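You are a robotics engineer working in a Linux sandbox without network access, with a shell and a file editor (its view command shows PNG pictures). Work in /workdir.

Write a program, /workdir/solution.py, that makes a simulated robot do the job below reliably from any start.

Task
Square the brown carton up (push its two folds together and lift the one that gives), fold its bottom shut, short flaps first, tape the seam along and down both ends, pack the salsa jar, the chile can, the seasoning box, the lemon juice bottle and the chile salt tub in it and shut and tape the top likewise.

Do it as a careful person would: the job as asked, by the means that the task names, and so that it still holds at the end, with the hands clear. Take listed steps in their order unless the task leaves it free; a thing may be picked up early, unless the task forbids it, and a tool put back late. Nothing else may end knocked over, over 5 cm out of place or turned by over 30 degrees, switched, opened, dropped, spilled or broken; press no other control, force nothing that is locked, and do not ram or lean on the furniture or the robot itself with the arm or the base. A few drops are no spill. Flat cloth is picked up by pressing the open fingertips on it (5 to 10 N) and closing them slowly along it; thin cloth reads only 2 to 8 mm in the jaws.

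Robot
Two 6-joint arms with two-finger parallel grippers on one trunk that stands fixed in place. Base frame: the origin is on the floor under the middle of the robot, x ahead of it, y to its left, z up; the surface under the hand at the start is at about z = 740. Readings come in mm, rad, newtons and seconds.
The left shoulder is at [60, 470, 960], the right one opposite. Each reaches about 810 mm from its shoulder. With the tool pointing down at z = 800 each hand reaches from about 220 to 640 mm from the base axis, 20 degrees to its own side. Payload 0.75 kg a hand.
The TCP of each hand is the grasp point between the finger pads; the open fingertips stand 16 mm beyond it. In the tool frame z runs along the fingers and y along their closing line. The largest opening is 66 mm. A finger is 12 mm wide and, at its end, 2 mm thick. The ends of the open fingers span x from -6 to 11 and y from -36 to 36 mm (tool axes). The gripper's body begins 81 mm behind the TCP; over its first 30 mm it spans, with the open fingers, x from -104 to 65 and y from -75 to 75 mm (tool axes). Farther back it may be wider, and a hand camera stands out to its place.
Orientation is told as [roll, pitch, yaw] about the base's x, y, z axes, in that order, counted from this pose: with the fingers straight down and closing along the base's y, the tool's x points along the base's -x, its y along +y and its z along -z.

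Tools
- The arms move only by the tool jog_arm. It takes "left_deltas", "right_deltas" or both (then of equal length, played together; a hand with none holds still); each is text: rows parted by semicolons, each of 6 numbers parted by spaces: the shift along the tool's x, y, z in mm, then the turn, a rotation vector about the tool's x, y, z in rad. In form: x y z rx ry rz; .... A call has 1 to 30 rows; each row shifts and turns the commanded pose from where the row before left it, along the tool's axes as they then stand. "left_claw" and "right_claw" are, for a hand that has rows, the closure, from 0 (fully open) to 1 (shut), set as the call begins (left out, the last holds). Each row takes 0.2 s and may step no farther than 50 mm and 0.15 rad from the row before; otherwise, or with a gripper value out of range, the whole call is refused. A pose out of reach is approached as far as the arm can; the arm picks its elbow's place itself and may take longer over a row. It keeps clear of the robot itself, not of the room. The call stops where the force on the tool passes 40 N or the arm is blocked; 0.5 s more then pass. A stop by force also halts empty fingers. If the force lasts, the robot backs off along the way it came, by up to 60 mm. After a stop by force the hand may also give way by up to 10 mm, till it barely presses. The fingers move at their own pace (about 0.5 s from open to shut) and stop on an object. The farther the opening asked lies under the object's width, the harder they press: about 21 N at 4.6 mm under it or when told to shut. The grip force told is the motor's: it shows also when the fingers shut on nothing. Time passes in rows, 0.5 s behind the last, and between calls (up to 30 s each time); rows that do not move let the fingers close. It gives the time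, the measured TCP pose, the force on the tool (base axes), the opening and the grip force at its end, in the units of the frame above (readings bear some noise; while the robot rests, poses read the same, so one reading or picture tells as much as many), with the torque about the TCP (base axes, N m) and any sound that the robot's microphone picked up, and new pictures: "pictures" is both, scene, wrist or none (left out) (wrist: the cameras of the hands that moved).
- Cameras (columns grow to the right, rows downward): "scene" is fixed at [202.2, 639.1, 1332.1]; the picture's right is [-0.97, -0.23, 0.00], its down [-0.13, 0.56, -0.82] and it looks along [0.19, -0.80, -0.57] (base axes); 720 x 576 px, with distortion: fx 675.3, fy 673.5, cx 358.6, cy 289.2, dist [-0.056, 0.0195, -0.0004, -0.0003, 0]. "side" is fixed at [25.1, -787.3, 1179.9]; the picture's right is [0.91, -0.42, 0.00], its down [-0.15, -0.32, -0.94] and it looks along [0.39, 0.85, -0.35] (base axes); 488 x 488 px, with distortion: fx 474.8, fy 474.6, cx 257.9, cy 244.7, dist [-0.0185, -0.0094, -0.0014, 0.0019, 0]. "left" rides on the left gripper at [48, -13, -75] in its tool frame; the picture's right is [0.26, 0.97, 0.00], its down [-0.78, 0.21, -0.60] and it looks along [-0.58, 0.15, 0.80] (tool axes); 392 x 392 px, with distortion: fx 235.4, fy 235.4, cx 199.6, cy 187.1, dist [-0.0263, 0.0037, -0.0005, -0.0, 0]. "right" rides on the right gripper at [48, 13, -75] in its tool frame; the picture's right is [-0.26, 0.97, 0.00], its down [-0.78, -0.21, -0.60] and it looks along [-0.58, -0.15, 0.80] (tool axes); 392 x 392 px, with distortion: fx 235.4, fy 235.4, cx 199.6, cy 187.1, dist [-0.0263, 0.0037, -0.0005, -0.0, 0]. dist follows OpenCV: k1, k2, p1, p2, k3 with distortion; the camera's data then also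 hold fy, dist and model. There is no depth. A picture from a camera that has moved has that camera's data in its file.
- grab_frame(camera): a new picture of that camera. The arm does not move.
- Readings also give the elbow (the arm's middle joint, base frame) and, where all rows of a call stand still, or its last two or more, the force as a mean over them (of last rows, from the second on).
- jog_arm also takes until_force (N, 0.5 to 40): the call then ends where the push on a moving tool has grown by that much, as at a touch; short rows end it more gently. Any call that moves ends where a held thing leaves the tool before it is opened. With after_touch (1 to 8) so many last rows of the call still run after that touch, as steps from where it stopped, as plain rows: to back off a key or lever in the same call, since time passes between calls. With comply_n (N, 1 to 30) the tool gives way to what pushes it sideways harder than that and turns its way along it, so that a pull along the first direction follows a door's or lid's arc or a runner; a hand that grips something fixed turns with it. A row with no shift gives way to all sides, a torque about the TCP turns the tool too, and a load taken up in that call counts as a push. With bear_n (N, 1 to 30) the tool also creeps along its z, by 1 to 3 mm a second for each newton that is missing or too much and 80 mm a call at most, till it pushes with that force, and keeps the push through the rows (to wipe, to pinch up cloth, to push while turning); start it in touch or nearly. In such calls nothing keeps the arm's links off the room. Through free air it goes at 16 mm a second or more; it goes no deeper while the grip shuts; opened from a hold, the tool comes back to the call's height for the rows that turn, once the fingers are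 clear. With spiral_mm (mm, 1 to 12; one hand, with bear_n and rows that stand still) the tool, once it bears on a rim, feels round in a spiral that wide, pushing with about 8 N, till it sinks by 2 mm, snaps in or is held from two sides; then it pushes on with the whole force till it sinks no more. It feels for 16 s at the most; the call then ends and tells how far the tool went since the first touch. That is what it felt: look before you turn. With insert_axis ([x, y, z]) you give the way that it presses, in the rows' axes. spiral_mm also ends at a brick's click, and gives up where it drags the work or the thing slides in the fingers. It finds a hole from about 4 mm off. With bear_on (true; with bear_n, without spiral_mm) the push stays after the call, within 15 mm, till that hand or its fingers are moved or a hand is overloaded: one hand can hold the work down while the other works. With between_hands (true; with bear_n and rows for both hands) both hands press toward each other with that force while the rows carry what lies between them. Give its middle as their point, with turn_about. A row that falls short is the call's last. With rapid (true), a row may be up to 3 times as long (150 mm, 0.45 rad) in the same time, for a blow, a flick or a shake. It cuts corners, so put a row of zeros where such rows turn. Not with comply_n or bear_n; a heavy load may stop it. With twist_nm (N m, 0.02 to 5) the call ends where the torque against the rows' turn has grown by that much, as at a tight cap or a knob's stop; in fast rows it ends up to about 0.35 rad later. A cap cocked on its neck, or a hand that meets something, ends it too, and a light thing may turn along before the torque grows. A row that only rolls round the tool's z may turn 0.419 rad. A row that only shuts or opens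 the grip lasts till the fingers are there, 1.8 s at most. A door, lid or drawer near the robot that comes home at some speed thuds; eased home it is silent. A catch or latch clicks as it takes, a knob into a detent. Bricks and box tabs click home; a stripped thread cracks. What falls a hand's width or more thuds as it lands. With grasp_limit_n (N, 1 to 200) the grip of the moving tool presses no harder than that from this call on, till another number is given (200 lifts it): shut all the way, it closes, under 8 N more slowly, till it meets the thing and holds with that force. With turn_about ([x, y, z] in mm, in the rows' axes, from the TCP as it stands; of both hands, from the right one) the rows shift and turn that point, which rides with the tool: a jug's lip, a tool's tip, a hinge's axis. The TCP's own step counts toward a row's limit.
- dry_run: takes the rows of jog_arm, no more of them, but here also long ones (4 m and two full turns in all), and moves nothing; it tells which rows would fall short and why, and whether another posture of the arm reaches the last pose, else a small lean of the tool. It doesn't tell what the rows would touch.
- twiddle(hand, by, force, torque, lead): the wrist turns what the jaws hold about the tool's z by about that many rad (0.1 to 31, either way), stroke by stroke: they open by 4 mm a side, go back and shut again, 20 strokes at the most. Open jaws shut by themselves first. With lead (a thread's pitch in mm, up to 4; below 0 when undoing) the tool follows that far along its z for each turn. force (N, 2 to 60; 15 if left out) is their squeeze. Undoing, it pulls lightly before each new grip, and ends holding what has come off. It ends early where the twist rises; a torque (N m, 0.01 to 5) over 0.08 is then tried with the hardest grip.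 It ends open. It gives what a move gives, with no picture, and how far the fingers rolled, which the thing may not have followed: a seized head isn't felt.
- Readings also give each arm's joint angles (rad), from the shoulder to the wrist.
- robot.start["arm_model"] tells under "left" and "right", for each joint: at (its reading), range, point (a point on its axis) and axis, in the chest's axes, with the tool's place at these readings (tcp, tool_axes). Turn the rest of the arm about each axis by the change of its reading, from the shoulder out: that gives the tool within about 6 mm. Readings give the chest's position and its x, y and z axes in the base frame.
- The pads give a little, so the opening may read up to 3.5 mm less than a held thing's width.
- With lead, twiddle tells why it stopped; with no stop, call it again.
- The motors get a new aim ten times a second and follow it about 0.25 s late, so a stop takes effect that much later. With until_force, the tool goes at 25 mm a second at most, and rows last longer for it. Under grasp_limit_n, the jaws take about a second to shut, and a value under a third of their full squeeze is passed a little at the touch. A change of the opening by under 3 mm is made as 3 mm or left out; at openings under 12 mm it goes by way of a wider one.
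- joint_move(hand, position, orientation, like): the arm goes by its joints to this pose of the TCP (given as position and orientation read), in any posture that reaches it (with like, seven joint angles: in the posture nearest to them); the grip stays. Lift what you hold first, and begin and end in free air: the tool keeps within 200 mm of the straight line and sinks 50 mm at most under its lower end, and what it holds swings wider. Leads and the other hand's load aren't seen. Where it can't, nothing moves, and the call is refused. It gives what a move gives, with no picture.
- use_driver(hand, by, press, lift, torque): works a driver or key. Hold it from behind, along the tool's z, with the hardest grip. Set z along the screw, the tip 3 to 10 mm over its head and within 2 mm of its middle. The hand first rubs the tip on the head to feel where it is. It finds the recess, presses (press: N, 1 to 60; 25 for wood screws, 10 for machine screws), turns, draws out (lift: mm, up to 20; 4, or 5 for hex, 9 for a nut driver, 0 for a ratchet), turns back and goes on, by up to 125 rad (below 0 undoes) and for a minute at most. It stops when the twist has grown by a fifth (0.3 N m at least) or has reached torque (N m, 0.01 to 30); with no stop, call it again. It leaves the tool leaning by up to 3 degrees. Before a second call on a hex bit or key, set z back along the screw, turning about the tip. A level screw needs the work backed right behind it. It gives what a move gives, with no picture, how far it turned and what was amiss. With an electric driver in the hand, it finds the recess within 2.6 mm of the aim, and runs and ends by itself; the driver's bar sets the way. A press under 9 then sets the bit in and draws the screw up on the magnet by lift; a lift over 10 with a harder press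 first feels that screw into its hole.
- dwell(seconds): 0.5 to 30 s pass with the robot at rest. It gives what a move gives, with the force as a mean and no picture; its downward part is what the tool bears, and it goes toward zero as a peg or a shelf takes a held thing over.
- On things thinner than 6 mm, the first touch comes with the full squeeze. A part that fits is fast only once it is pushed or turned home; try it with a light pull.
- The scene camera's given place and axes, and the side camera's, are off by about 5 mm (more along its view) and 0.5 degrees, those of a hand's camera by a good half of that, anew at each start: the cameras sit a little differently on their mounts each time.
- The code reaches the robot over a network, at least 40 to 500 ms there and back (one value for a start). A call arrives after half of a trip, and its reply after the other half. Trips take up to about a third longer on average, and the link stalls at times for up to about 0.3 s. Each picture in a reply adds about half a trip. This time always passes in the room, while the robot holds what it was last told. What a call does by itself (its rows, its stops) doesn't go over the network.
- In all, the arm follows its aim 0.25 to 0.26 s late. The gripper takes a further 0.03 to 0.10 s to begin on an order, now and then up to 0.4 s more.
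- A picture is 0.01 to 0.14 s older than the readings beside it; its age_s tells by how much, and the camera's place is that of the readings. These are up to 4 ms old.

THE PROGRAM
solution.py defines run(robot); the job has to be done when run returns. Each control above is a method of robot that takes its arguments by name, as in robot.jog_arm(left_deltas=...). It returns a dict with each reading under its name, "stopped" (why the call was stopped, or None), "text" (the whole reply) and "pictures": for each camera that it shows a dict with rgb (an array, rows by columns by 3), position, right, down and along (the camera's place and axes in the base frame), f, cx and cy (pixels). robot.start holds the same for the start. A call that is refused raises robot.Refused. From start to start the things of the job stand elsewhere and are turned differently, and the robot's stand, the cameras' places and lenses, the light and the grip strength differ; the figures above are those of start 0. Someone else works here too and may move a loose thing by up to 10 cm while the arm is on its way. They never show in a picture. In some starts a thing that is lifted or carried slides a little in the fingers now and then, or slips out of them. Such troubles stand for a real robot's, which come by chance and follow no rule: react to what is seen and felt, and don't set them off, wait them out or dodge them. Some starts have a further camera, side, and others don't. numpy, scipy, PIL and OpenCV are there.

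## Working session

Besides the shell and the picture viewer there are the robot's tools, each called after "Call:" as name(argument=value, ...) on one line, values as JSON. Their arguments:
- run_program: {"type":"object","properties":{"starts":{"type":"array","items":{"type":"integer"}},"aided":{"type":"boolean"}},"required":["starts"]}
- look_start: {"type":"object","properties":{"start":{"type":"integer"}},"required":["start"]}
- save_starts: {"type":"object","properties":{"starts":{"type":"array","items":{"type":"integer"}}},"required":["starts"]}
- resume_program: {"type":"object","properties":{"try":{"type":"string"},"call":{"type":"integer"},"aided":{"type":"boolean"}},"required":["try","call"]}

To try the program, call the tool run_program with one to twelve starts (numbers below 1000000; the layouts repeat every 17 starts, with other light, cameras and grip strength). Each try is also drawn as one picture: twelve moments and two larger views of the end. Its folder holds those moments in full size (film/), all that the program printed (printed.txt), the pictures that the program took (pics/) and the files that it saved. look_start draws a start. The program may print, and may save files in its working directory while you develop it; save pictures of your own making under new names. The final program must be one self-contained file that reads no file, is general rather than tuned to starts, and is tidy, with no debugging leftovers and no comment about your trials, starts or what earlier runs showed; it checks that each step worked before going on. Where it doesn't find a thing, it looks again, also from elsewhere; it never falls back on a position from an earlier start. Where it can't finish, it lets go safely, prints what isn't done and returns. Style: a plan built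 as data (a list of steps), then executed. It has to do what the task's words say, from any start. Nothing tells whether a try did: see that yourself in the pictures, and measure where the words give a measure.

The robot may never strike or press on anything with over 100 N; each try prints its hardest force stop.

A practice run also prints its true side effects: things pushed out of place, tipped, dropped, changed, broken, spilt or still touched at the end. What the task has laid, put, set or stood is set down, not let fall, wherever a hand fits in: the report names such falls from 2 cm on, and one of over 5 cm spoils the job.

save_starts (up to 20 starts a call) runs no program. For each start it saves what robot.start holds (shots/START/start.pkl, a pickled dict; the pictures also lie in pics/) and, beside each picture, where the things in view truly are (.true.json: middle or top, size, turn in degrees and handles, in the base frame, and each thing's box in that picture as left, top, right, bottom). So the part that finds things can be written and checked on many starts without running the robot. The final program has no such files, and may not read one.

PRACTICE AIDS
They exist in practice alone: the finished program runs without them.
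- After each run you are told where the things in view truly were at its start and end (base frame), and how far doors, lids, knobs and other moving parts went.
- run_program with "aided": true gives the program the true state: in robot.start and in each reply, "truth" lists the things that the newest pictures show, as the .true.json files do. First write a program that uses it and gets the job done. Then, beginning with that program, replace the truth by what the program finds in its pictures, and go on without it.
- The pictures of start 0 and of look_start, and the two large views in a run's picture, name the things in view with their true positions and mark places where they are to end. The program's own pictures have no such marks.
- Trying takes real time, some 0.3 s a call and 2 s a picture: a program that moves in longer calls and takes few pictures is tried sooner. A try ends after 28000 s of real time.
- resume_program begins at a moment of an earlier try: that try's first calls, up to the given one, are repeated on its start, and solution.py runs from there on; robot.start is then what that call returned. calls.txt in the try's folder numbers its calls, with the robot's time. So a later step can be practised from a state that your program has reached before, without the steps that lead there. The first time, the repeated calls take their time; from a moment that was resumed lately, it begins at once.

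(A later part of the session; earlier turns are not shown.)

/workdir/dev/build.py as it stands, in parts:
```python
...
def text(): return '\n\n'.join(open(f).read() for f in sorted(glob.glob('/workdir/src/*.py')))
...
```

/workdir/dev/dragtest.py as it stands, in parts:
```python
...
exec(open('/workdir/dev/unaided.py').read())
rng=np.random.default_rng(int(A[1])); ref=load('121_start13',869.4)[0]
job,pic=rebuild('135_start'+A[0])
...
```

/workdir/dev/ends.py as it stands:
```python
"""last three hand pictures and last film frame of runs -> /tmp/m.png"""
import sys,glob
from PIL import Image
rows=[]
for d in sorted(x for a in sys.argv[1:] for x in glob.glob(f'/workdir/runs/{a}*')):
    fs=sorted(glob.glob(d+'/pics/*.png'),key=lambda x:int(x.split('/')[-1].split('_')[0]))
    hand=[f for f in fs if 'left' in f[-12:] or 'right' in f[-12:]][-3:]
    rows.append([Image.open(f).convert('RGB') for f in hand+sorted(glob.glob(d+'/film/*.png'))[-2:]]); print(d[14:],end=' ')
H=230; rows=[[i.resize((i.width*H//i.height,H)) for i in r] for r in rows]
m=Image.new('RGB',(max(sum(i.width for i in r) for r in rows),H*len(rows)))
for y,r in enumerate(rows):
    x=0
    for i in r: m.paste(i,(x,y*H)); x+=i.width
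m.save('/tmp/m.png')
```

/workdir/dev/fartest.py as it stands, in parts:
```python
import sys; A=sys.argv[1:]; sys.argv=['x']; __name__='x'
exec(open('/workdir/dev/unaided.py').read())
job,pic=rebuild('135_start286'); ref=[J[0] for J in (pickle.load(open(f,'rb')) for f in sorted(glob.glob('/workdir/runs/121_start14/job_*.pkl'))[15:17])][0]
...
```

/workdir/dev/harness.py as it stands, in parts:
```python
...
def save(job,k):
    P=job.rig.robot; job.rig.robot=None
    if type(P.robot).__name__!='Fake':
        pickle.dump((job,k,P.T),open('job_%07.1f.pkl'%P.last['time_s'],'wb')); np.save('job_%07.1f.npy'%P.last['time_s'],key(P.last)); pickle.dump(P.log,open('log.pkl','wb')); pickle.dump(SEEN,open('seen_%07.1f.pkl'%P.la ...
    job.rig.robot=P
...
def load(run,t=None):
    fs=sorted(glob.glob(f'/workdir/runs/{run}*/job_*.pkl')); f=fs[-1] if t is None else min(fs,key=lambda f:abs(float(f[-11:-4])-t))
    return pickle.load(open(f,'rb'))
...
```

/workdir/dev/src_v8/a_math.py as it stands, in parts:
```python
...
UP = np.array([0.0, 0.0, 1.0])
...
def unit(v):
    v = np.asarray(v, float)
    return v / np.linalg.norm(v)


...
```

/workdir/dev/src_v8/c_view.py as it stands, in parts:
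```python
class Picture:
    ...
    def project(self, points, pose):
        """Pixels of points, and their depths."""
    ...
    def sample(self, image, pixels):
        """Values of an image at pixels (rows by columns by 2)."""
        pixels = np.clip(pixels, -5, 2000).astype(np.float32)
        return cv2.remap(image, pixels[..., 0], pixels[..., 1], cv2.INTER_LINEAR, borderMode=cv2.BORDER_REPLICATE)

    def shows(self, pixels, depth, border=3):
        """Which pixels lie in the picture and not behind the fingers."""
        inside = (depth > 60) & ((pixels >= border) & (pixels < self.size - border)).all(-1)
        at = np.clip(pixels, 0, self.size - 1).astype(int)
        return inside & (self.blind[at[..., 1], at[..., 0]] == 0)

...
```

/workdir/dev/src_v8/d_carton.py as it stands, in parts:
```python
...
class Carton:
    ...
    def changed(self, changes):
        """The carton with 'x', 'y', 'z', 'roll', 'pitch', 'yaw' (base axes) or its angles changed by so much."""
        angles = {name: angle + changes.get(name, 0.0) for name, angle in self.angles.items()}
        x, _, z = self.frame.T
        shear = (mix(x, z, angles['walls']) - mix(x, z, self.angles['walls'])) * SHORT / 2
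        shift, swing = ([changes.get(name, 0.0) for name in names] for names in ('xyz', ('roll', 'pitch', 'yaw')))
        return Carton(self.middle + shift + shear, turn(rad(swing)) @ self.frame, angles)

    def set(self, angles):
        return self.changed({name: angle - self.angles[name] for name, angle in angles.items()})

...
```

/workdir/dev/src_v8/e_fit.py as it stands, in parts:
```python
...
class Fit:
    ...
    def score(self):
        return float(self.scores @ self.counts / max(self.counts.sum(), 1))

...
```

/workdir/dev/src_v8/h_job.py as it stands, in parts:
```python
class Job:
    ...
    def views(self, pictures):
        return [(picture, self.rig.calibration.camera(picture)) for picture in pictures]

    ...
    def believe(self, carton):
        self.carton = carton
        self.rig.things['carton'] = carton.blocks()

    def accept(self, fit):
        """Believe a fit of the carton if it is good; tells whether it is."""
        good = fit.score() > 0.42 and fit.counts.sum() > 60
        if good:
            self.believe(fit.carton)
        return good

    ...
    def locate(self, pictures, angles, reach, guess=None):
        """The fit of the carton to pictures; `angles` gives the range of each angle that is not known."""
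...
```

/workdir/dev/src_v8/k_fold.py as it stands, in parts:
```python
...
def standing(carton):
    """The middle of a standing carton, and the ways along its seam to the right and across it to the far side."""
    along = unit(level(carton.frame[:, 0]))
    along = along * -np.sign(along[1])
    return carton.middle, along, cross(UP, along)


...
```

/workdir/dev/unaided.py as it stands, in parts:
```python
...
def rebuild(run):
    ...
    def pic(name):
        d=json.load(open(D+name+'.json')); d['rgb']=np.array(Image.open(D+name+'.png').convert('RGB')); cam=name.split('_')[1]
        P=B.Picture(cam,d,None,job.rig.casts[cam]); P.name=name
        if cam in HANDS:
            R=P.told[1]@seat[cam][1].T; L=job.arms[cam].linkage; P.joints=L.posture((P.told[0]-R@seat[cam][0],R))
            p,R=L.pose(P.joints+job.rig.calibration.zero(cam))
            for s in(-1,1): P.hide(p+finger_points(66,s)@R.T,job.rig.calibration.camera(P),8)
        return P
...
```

Call:
run_program(starts=[1008,1010,1011,1012])

```text
start 1008: the program ran to its end; ended at 980 s after 590 calls; force stops 0; side effects: none; picture: runs/139_start1008/film.png
truly, at the start (base frame, mm): brown carton middle [305.0, -73.0, 742.0], turned -90.0 degrees; salsa jar middle [340.0, 204.0, 778.0], turned 38.0 degrees; brown carton inside top [258.0, -73.0, 813.0], turned -90.0 degrees; chile can middle [457.0, 158.0, 770.0], turned -110.0 degrees; seasoning box middle [502.0, -45.0, 779.0], turned 95.0 degrees; lemon juice bottle middle [493.0, -131.0, 782.0], turned -16.0 degrees; chile salt tub middle [487.0, -211.0, 781.0], turned -97.0 degrees; brown carton left wall middle [305.0, -37.0, 748.0], turned to 2.0 degrees (shut 90.0, open 0.0); brown carton left top flap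 middle [390.0, -38.0, 748.0], turned to 0.0 degrees (shut 90.0, open 0.0); brown carton left bottom flap middle [220.0, -37.0, 748.0], turned to 0.0 degrees (shut 90.0, open 0.0); brown carton front top flap middle [394.0, -73.0, 742.0], turned to 0.0 degrees (shut 90.0, open 0.0); brown carton back wall middle [305.0, -212.0, 751.0], turned to 178.0 degrees (shut 90.0, open 0.0); brown carton front bottom flap middle [216.0, -72.0, 742.0], turned to 0.0 degrees (shut 90.0, open 0.0); brown carton back top flap middle [394.0, -213.0, 751.0], turned to 0.0 degrees (shut 90.0, open 0.0); brown carton right wall middle [305.0, -248.0, 744.0], turned to 2.0 degrees (shut 90.0, open 0.0); brown carton back bottom flap middle [216.0, -212.0, 751.0], turned to 0.0 degrees (shut 90.0, open 0.0)
truly, at the end (base frame, mm): brown carton middle [392.0, -4.0, 795.0], turned -94.0 degrees; salsa jar middle [276.0, -38.0, 785.0], turned -112.0 degrees; brown carton inside top [321.0, 1.0, 748.0], turned -94.0 degrees; chile can middle [284.0, 48.0, 777.0], turned -38.0 degrees; seasoning box middle [342.0, 1.0, 782.0], turned -3.0 degrees; lemon juice bottle middle [354.0, -64.0, 789.0], turned -107.0 degrees; chile salt tub middle [365.0, 54.0, 788.0], turned 179.0 degrees; red tape gun middle [358.0, -379.0, 769.0], turned 5.0 degrees; brown carton right top flap middle [316.0, -70.0, 844.0], turned to 90.0 degrees (shut 90.0, open 0.0); brown carton left top flap middle [325.0, 72.0, 844.0], turned to 90.0 degrees (shut 90.0, open 0.0); brown carton right wall middle [313.0, -106.0, 795.0], turned to 89.8 degrees (shut 90.0, open 0.0); brown carton left wall middle [327.0, 107.0, 795.0], turned to 89.8 degrees (shut 90.0, open 0.0); white pit collar middle [441.0, 430.0, 749.0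], turned -90.0 degrees; yellow pit collar middle [391.0, 515.0, 749.0], turned -90.0 degrees; bamboo stake middle [592.0, 370.0, 852.0], turned -90.0 degrees; brown carton back top flap middle [284.0, 3.0, 848.0], turned to 90.3 degrees (shut 90.0, open 0.0)
truly, parts that move: brown carton left wall turns from 90 (shut) to 0 (open) degrees: 2 at the start, 2 to 135 on the way, 89.8 at the end; brown carton left top flap turns from 90 (shut) to 0 (open) degrees: 0 at the start, -49 to 97.7 on the way, 90 at the end; brown carton left bottom flap turns from 90 (shut) to 0 (open) degrees: 0 at the start, 0 to 165.2 on the way, 89.7 at the end; brown carton front top flap turns from 90 (shut) to 0 (open) degrees: 0 at the start, -0.1 to 90.3 on the way, 90.3 at the end; brown carton back wall turns from 90 (shut) to 0 (open) degrees: 178 at the start, 45 to 178 on the way, 90.2 at the end; brown carton front bottom flap turns from 90 (shut) to 0 (open) degrees: 0 at the start, -0.1 to 90.4 on the way, 90 at the end; brown carton back top flap turns from 90 (shut) to 0 (open) degrees: 0 at the start, -2.2 to 90.4 on the way, 90.3 at the end; brown carton right wall turns from 90 (shut) to 0 (open) degrees: 2 at the start, 2 to 135 on the way, 89.8 at the end
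Trouble in the step "make room on the table": the arm was stopped: stopped in row 5 (left hand): the held thing left the tool; the commanded pose is now the measured one
The carton is packed, shut and taped.

start 1010: the program ran to its end; ended at 1130 s after 656 calls; force stops 0; side effects: none; picture: runs/139_start1010/film.png
truly, at the start (base frame, mm): brown carton middle [315.0, 75.0, 742.0], turned -90.0 degrees; salsa jar middle [417.0, 287.0, 778.0], turned 28.0 degrees; brown carton inside top [268.0, 75.0, 813.0], turned -90.0 degrees; chile can middle [499.0, 32.0, 770.0], turned 83.0 degrees; seasoning box middle [526.0, 219.0, 779.0], turned 67.0 degrees; lemon juice bottle middle [474.0, -83.0, 782.0], turned -48.0 degrees; chile salt tub middle [490.0, -160.0, 781.0], turned -90.0 degrees; brown carton back wall middle [315.0, -65.0, 751.0], turned to 178.0 degrees (shut 90.0, open 0.0); brown carton back top flap middle [404.0, -65.0, 751.0], turned to 0.0 degrees (shut 90.0, open 0.0); brown carton back bottom flap middle [226.0, -65.0, 751.0], turned to 0.0 degrees (shut 90.0, open 0.0); red tape gun middle [356.0, -283.0, 769.0], turned 5.0 degrees; brown carton front top flap middle [404.0, 75.0, 742.0], turned to 0.0 degrees (shut 90.0, open 0.0); brown carton left wall middle [315.0, 110.0, 748.0], turned to 2.0 degrees (shut 90.0, open 0.0); brown carton left top flap middle [400.0, 110.0, 748.0], turned to 0.0 degrees (shut 90.0, open 0.0); brown carton front bottom flap middle [226.0, 75.0, 742.0], turned to 0.0 degrees (shut 90.0, open 0.0); brown carton left bottom flap middle [230.0, 110.0, 748.0], turned to 0.0 degrees (shut 90.0, open 0.0)
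truly, at the end (base frame, mm): brown carton middle [396.0, -2.0, 795.0], turned -93.0 degrees; salsa jar middle [279.0, -46.0, 785.0], turned -155.0 degrees; chile can middle [283.0, 49.0, 777.0], turned 91.0 degrees; seasoning box middle [351.0, 3.0, 782.0], turned -179.0 degrees; red tape gun middle [360.0, -280.0, 769.0], turned 7.0 degrees; brown carton right top flap middle [320.0, -70.0, 844.0], turned to 90.0 degrees (shut 90.0, open 0.0); brown carton left top flap middle [328.0, 72.0, 844.0], turned to 90.0 degrees (shut 90.0, open 0.0); brown carton right wall middle [318.0, -106.0, 795.0], turned to 89.3 degrees (shut 90.0, open 0.0); brown carton left wall middle [329.0, 108.0, 795.0], turned to 89.3 degrees (shut 90.0, open 0.0); tall press post middle [230.0, -581.0, 790.0], turned -90.0 degrees; press lever middle [399.0, -513.0, 751.0], turned -90.0 degrees; brown carton back top flap middle [288.0, 2.0, 848.0], turned to 90.3 degrees (shut 90.0, open 0.0); brown carton front top flap middle [360.0, 0.0, 848.0], turned to 90.3 degrees (shut 90.0, open 0.0); white pit collar middle [441.0, 530.0, 749.0], turned -90.0 degrees; short press post middle [230.0, -629.0, 778.0], turned -90.0 degrees; brown carton back wall middle [252.0, 4.0, 795.0], turned to 90.7 degrees (shut 90.0, open 0.0)
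truly, parts that move: brown carton back wall turns from 90 (shut) to 0 (open) degrees: 178 at the start, 45 to 178 on the way, 90.7 at the end; brown carton back top flap turns from 90 (shut) to 0 (open) degrees: 0 at the start, -2.7 to 90.4 on the way, 90.3 at the end; brown carton back bottom flap turns from 90 (shut) to 0 (open) degrees: 0 at the start, -14.4 to 90.3 on the way, 90.1 at the end; brown carton front top flap turns from 90 (shut) to 0 (open) degrees: 0 at the start, -0.9 to 90.3 on the way, 90.3 at the end; brown carton left wall turns from 90 (shut) to 0 (open) degrees: 2 at the start, 2 to 135 on the way, 89.3 at the end; brown carton left top flap turns from 90 (shut) to 0 (open) degrees: 0 at the start, -46.8 to 98 on the way, 90 at the end; brown carton front bottom flap turns from 90 (shut) to 0 (open) degrees: 0 at the start, 0 to 90.3 on the way, 90.2 at the end; brown carton left bottom flap turns from 90 (shut) to 0 (open) degrees: 0 at the start, 0 to 165.4 on the way, 89.7 at the end
Trouble in the step "make room on the table": the arm was stopped: stopped in row 3 (right hand): the held thing left the tool; the commanded pose is now the measured one
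Trouble in the step "pack the chile salt tub": the arm was stopped: stopped in row 1 (right hand): the held thing left the tool; the commanded pose is now the measured one
The carton is packed, shut and taped.

start 1011: the program ran to its end; ended at 1560 s after 798 calls; force stops 0; side effects: none; picture: runs/139_start1011/film.png
truly, at the start (base frame, mm): brown carton middle [331.0, -124.0, 742.0], turned -75.0 degrees; salsa jar middle [337.0, 125.0, 778.0], turned 111.0 degrees; brown carton inside top [286.0, -136.0, 813.0], turned -75.0 degrees; chile can middle [503.0, 139.0, 770.0], turned -70.0 degrees; seasoning box middle [467.0, 63.0, 779.0], turned 13.0 degrees; lemon juice bottle middle [550.0, -254.0, 782.0], turned -1.0 degrees; chile salt tub middle [576.0, -130.0, 781.0], turned 99.0 degrees; brown carton left wall middle [322.0, -90.0, 748.0], turned to 2.0 degrees (shut 90.0, open 0.0); brown carton left bottom flap middle [240.0, -112.0, 748.0], turned to 0.0 degrees (shut 90.0, open 0.0); brown carton left top flap middle [404.0, -68.0, 748.0], turned to 0.0 degrees (shut 90.0, open 0.0); brown carton front bottom flap middle [246.0, -147.0, 742.0], turned to 0.0 degrees (shut 90.0, open 0.0); brown carton front top flap middle [417.0, -101.0, 742.0], turned to 0.0 degrees (shut 90.0, open 0.0); brown carton back bottom flap middle [282.0, -282.0, 751.0], turned to 0.0 degrees (shut 90.0, open 0.0); brown carton back wall middle [368.0, -259.0, 751.0], turned to 178.0 degrees (shut 90.0, open 0.0); brown carton right bottom flap middle [295.0, -315.0, 744.0], turned to -0.0 degrees (shut 90.0, open 0.0); brown carton right wall middle [377.0, -293.0, 744.0], turned to 2.0 degrees (shut 90.0, open 0.0)
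truly, at the end (base frame, mm): brown carton middle [385.0, -8.0, 795.0], turned -92.0 degrees; salsa jar middle [278.0, 38.0, 785.0], turned 29.0 degrees; brown carton inside top [314.0, -5.0, 748.0], turned -92.0 degrees; chile can middle [275.0, -48.0, 777.0], turned 106.0 degrees; seasoning box middle [336.0, -6.0, 782.0], turned 177.0 degrees; lemon juice bottle middle [358.0, 46.0, 789.0], turned -34.0 degrees; chile salt tub middle [346.0, -68.0, 788.0], turned 66.0 degrees; brown carton right top flap middle [310.0, -77.0, 844.0], turned to 90.0 degrees (shut 90.0, open 0.0); brown carton right wall middle [309.0, -113.0, 795.0], turned to 89.4 degrees (shut 90.0, open 0.0); brown carton left top flap middle [317.0, 65.0, 844.0], turned to 90.0 degrees (shut 90.0, open 0.0); red tape gun middle [404.0, -435.0, 769.0], turned 4.0 degrees; brown carton left wall middle [318.0, 101.0, 795.0], turned to 89.4 degrees (shut 90.0, open 0.0); yellow pit collar middle [441.0, 465.0, 749.0], turned -90.0 degrees; brown carton back top flap middle [277.0, -5.0, 848.0], turned to 90.3 degrees (shut 90.0, open 0.0); white pit collar middle [491.0, 380.0, 749.0], turned -90.0 degrees; brown carton front top flap middle [350.0, -7.0, 848.0], turned to 90.3 degrees (shut 90.0, open 0.0)
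truly, parts that move: brown carton left wall turns from 90 (shut) to 0 (open) degrees: 2 at the start, 2 to 135 on the way, 89.4 at the end; brown carton left bottom flap turns from 90 (shut) to 0 (open) degrees: 0 at the start, 0 to 160.6 on the way, 89.7 at the end; brown carton left top flap turns from 90 (shut) to 0 (open) degrees: 0 at the start, -51.2 to 97.8 on the way, 90 at the end; brown carton front bottom flap turns from 90 (shut) to 0 (open) degrees: 0 at the start, -0.1 to 90.3 on the way, 90 at the end; brown carton front top flap turns from 90 (shut) to 0 (open) degrees: 0 at the start, -0.3 to 90.3 on the way, 90.3 at the end; brown carton back bottom flap turns from 90 (shut) to 0 (open) degrees: 0 at the start, -14.8 to 90.3 on the way, 90 at the end; brown carton back wall turns from 90 (shut) to 0 (open) degrees: 178 at the start, 45 to 178 on the way, 90.6 at the end; brown carton right bottom flap turns from 90 (shut) to 0 (open) degrees: -0 at the start, -0 to 159.1 on the way, 89.7 at the end
The carton is packed, shut and taped.

start 1012: the program ran to its end; ended at 1164 s after 575 calls; force stops 0; side effects: none; picture: runs/139_start1012/film.png
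truly, at the start (base frame, mm): brown carton middle [385.0, 50.0, 742.0], turned -95.0 degrees; salsa jar middle [518.0, 269.0, 778.0], turned 72.0 degrees; brown carton inside top [338.0, 54.0, 813.0], turned -95.0 degrees; chile can middle [366.0, 253.0, 770.0], turned 158.0 degrees; seasoning box middle [575.0, 174.0, 779.0], turned 48.0 degrees; lemon juice bottle middle [564.0, 2.0, 782.0], turned 40.0 degrees; chile salt tub middle [543.0, -97.0, 781.0], turned 77.0 degrees; brown carton back wall middle [374.0, -89.0, 751.0], turned to 178.0 degrees (shut 90.0, open 0.0); brown carton back bottom flap middle [286.0, -82.0, 751.0], turned to 0.0 degrees (shut 90.0, open 0.0); brown carton right wall middle [372.0, -124.0, 744.0], turned to 2.0 degrees (shut 90.0, open 0.0); brown carton right bottom flap middle [287.0, -117.0, 744.0], turned to -0.0 degrees (shut 90.0, open 0.0); brown carton back top flap middle [463.0, -96.0, 751.0], turned to 0.0 degrees (shut 90.0, open 0.0); brown carton front bottom flap middle [297.0, 57.0, 742.0], turned to 0.0 degrees (shut 90.0, open 0.0); brown carton left wall middle [388.0, 85.0, 748.0], turned to 2.0 degrees (shut 90.0, open 0.0); brown carton left bottom flap middle [304.0, 92.0, 748.0], turned to 0.0 degrees (shut 90.0, open 0.0); brown carton front top flap middle [474.0, 43.0, 742.0], turned to 0.0 degrees (shut 90.0, open 0.0)
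truly, at the end (base frame, mm): brown carton middle [388.0, -4.0, 795.0], turned -95.0 degrees; salsa jar middle [278.0, 47.0, 785.0], turned -94.0 degrees; brown carton inside top [316.0, 2.0, 748.0], turned -95.0 degrees; chile can middle [275.0, -43.0, 777.0], turned 82.0 degrees; seasoning box middle [337.0, 1.0, 782.0], turned 175.0 degrees; lemon juice bottle middle [347.0, -60.0, 789.0], turned -36.0 degrees; chile salt tub middle [362.0, 54.0, 788.0], turned 3.0 degrees; red tape gun middle [411.0, -282.0, 769.0], turned 4.0 degrees; brown carton left top flap middle [323.0, 71.0, 844.0], turned to 90.0 degrees (shut 90.0, open 0.0); brown carton right top flap middle [309.0, -71.0, 844.0], turned to 90.0 degrees (shut 90.0, open 0.0); brown carton left wall middle [325.0, 107.0, 795.0], turned to 88.5 degrees (shut 90.0, open 0.0); brown carton right wall middle [307.0, -106.0, 795.0], turned to 88.5 degrees (shut 90.0, open 0.0); tall press post middle [280.0, -581.0, 790.0], turned -90.0 degrees; brown carton back top flap middle [280.0, 2.0, 848.0], turned to 90.3 degrees (shut 90.0, open 0.0); press lever middle [449.0, -513.0, 751.0], turned -90.0 degrees; brown carton front top flap middle [352.0, -1.0, 848.0], turned to 90.3 degrees (shut 90.0, open 0.0)
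truly, parts that move: brown carton back wall turns from 90 (shut) to 0 (open) degrees: 178 at the start, 45 to 178 on the way, 91.5 at the end; brown carton back bottom flap turns from 90 (shut) to 0 (open) degrees: 0 at the start, -16 to 90.3 on the way, 90 at the end; brown carton right wall turns from 90 (shut) to 0 (open) degrees: 2 at the start, 2 to 135 on the way, 88.5 at the end; brown carton right bottom flap turns from 90 (shut) to 0 (open) degrees: -0 at the start, -0 to 166.1 on the way, 89.7 at the end; brown carton back top flap turns from 90 (shut) to 0 (open) degrees: 0 at the start, -2.4 to 90.4 on the way, 90.3 at the end; brown carton front bottom flap turns from 90 (shut) to 0 (open) degrees: 0 at the start, 0 to 90.3 on the way, 90 at the end; brown carton left wall turns from 90 (shut) to 0 (open) degrees: 2 at the start, 2 to 135 on the way, 88.5 at the end; brown carton left bottom flap turns from 90 (shut) to 0 (open) degrees: 0 at the start, 0 to 161.5 on the way, 89.7 at the end
The carton is packed, shut and taped.
```

```bash
cd /workdir && python3 dev/ends.py 139 && cp /tmp/m.png /tmp/ends139.png; python3 - <<'E'
import glob
from PIL import Image, ImageDraw
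def sheet(run,lo,hi,out,n=40,W=190,cols=8):
    fs=sorted(glob.glob(f'/workdir/runs/{run}/pics/*.png'),key=lambda x:int(x.split('/')[-1].split('_')[0]))
    fs=[f for f in fs if lo<=int(f.split('/')[-1].split('_')[0])<=hi and ('left' in f[-10:] or 'right' in f[-10:])]
    print(run,len(fs)); fs=[fs[int(i*len(fs)/min(n,len(fs)))] for i in range(min(n,len(fs)))]
    m=Image.new('RGB',(W*cols,W*((len(fs)+cols-1)//cols)))
    for i,f in enumerate(fs):
        im=Image.open(f).convert('RGB').resize((W,W)); ImageDraw.Draw(im).text((2,2),f.split('/')[-1][:-4],fill=(0,255,255)); m.paste(im,(i%cols*W,i//cols*W))
    m.save(out)
sheet('139_start1010',470,600,'/tmp/a.png',24,250,6)
sheet('139_start1011',0,900,'/tmp/b.png',56)
E
```

```text
139_start1008 139_start1010 139_start1011 139_start1012 139_start1010 21
139_start1011 139
```

View /tmp/ends139.png

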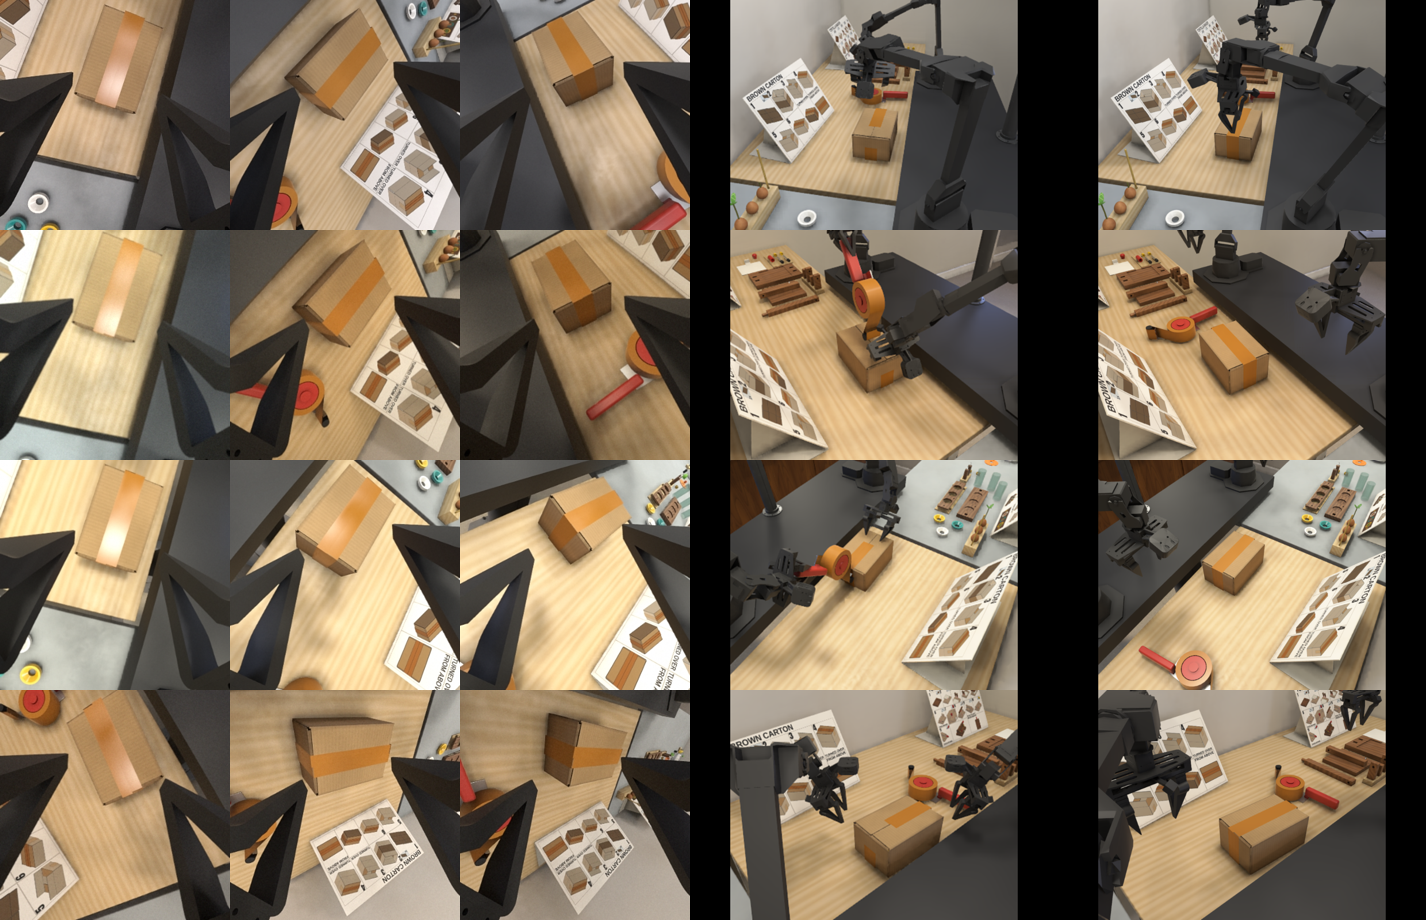

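View /tmp/a.png

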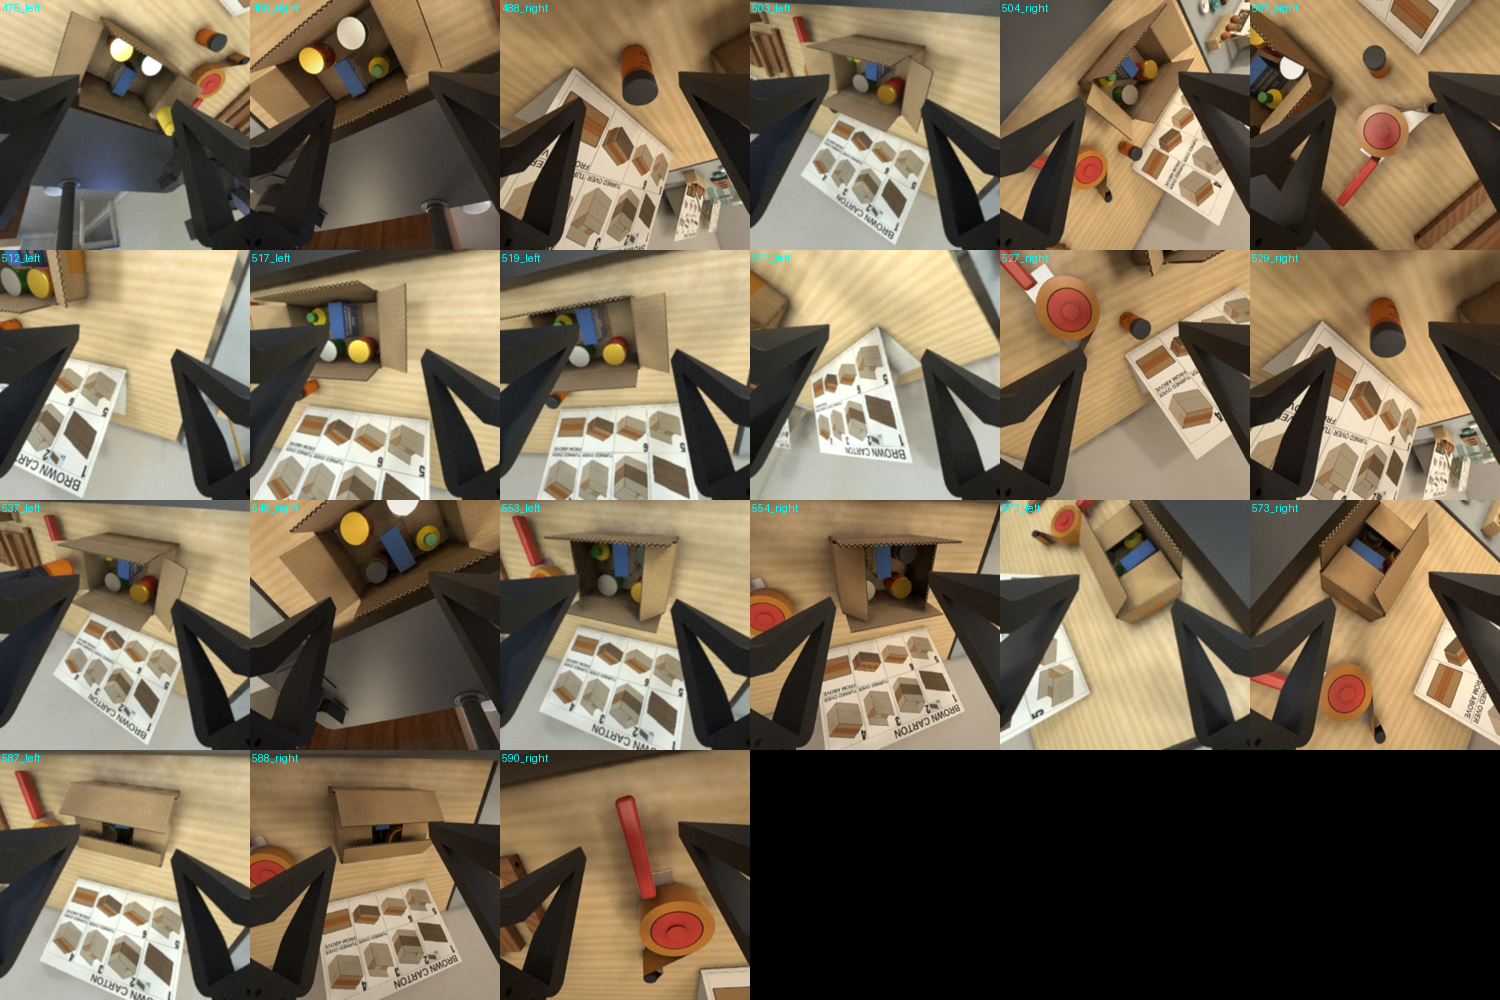

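View /tmp/b.png

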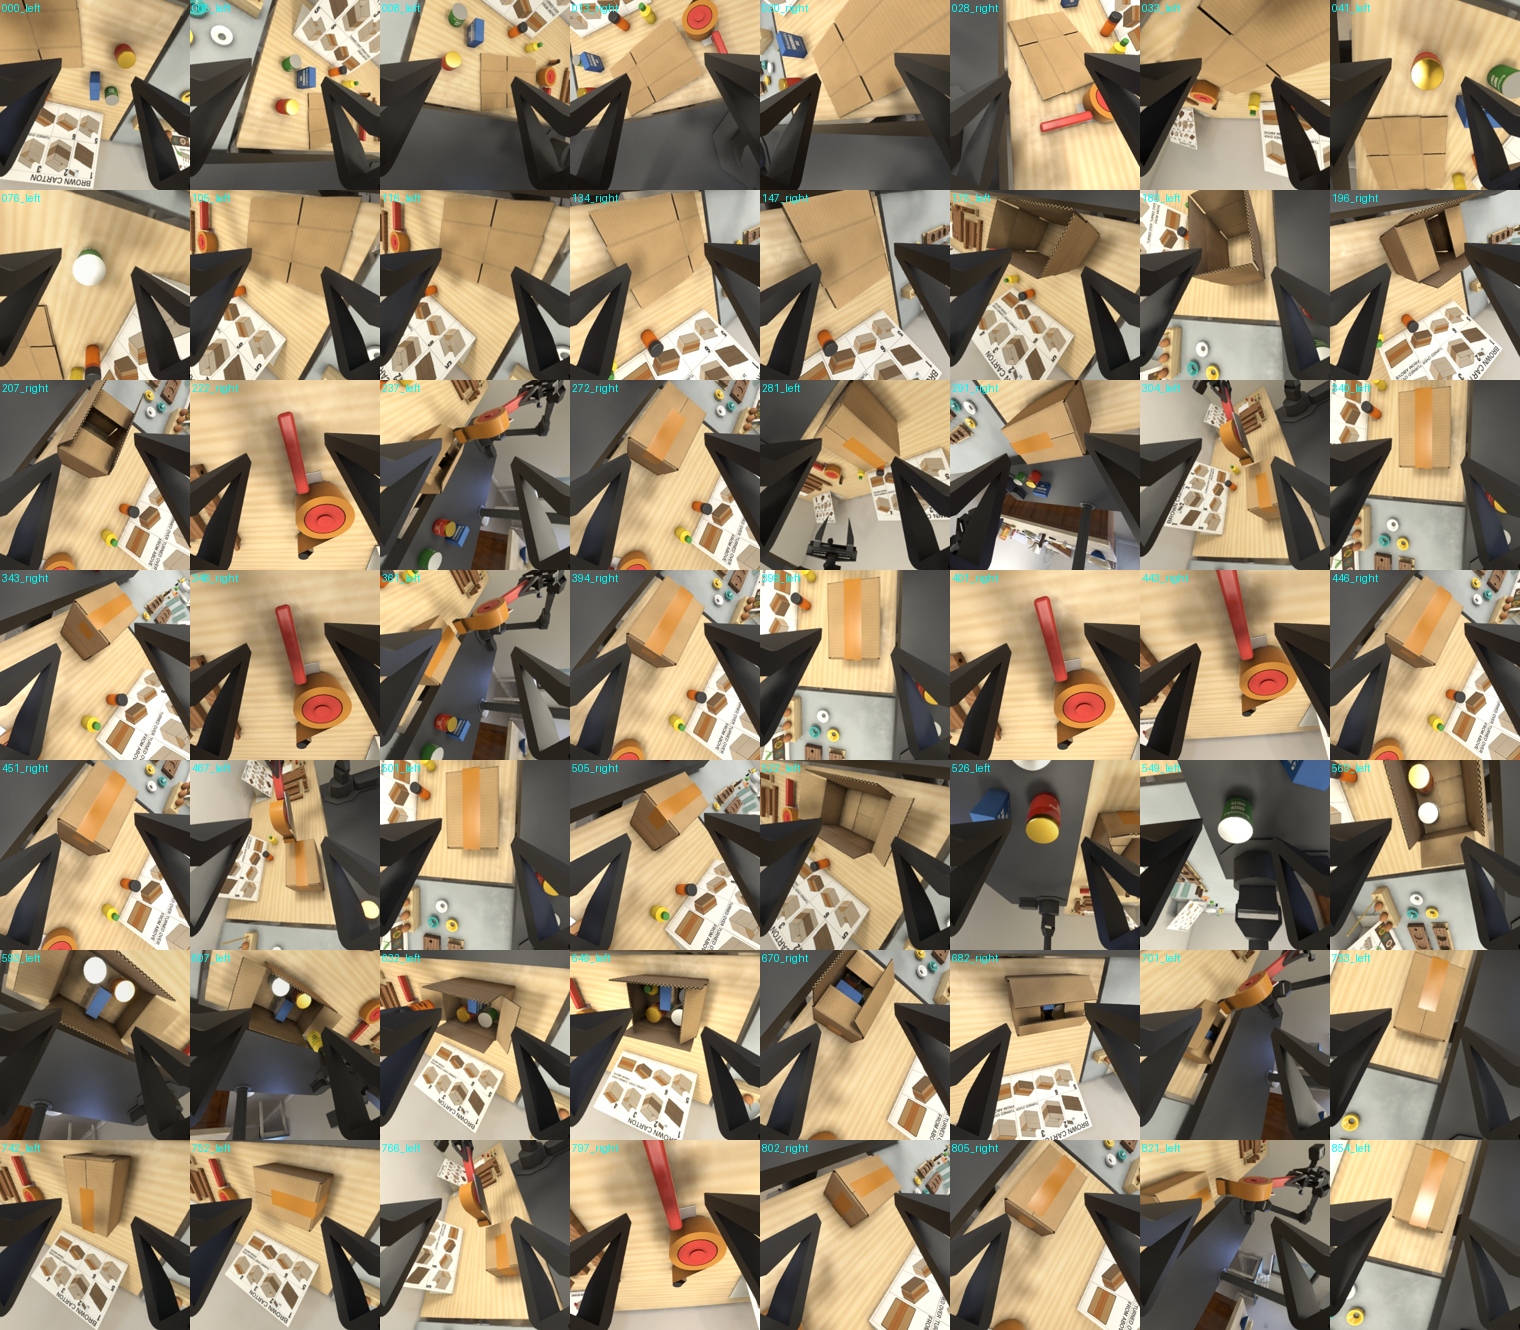

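```bash
cd /workdir && cat > /tmp/t.py <<'E'
__name__='x'
exec(open('/workdir/dev/unaided.py').read())
run='139_start1011'; job,pic=rebuild(run); ref=load('121_start13',869.4)[0]
names=sorted((x[:-4] for x in os.listdir(f'/workdir/runs/{run}/pics') if x.endswith('png')),key=lambda x:int(x.split('_')[0]))
c=ref.carton; c=c.set({n:90. for n in c.angles}); c=c.changed({'x':312-c.middle[0],'y':-c.middle[1]})
out=[]
for first in (271,340,393,445,501,733,799,854):
    ns=[n for n in names if int(n.split('_')[0])>=first][:3]; ps=[pic(n) for n in ns]; job.believe(c)
    fit=job.locate(ps,{},60); ok=job.accept(fit); middle,along,far=B.standing(job.carton)
    spots=[(middle+at*along+57*UP,UP) for at in range(0,100,12)]+[(middle+109*along+h*UP,along) for h in (40,30,20)]
    G=np.full((3,24),np.nan)
    for j,((spot,face),side) in enumerate(itertools.product(spots,(-1,1))):
        for i,(p,pose) in enumerate(job.views(ps)):
            px,d=p.project(spot+side*np.outer([9,13,40,52],far),pose)
            if p.shows(px,d).all() and unit(pose[0]-spot)@face>.3:
                w=p.sample(p.tones,px[None])[0][:,1:].sum(1); G[i,j]=w[:2].mean()-w[2:].mean()
    print(ns[0],'%.2f'%fit.score(),ok,f0(100*np.nanmax(G,0))); out.append(ps[2].rgb)
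Image.fromarray(np.vstack([np.hstack(out[:4]),np.hstack(out[4:])])).save('/tmp/m.png')
E
timeout 100 python3 /tmp/t.py
```

```text
17 pictures; score 0.656350801941178
271_left 0.28 False 47,46,43,46,37,43,32,41,28,39,27,40,33,42,41,47,46,51,1,-2,-1,-0,-2,2
340_left 0.28 False 57,55,48,38,40,27,36,25,20,17,20,13,26,30,67,67,68,67,2,-1,1,-2,0,-1
393_left 0.27 False 55,56,47,39,38,26,34,23,17,17,18,13,21,20,69,67,68,67,2,-1,2,-2,1,-3
445_left 0.27 False 60,56,52,40,44,28,37,24,19,19,20,14,21,14,69,67,67,65,1,-1,1,-1,1,-1
501_left 0.27 False 59,52,49,36,41,25,35,23,23,17,72,68,64,67,66,66,66,63,1,-1,1,-1,0,-1
733_left 0.61 True 62,67,56,65,54,64,51,61,48,56,47,53,48,50,51,58,67,67,61,59,59,57,56,55
799_left 0.62 True 62,71,56,67,54,66,50,64,48,59,47,54,46,49,42,38,3,1,6,3,59,57,59,57
854_left 0.61 True 64,70,55,65,53,64,49,61,47,57,47,52,46,48,44,57,64,66,62,58,59,57,56,56
```

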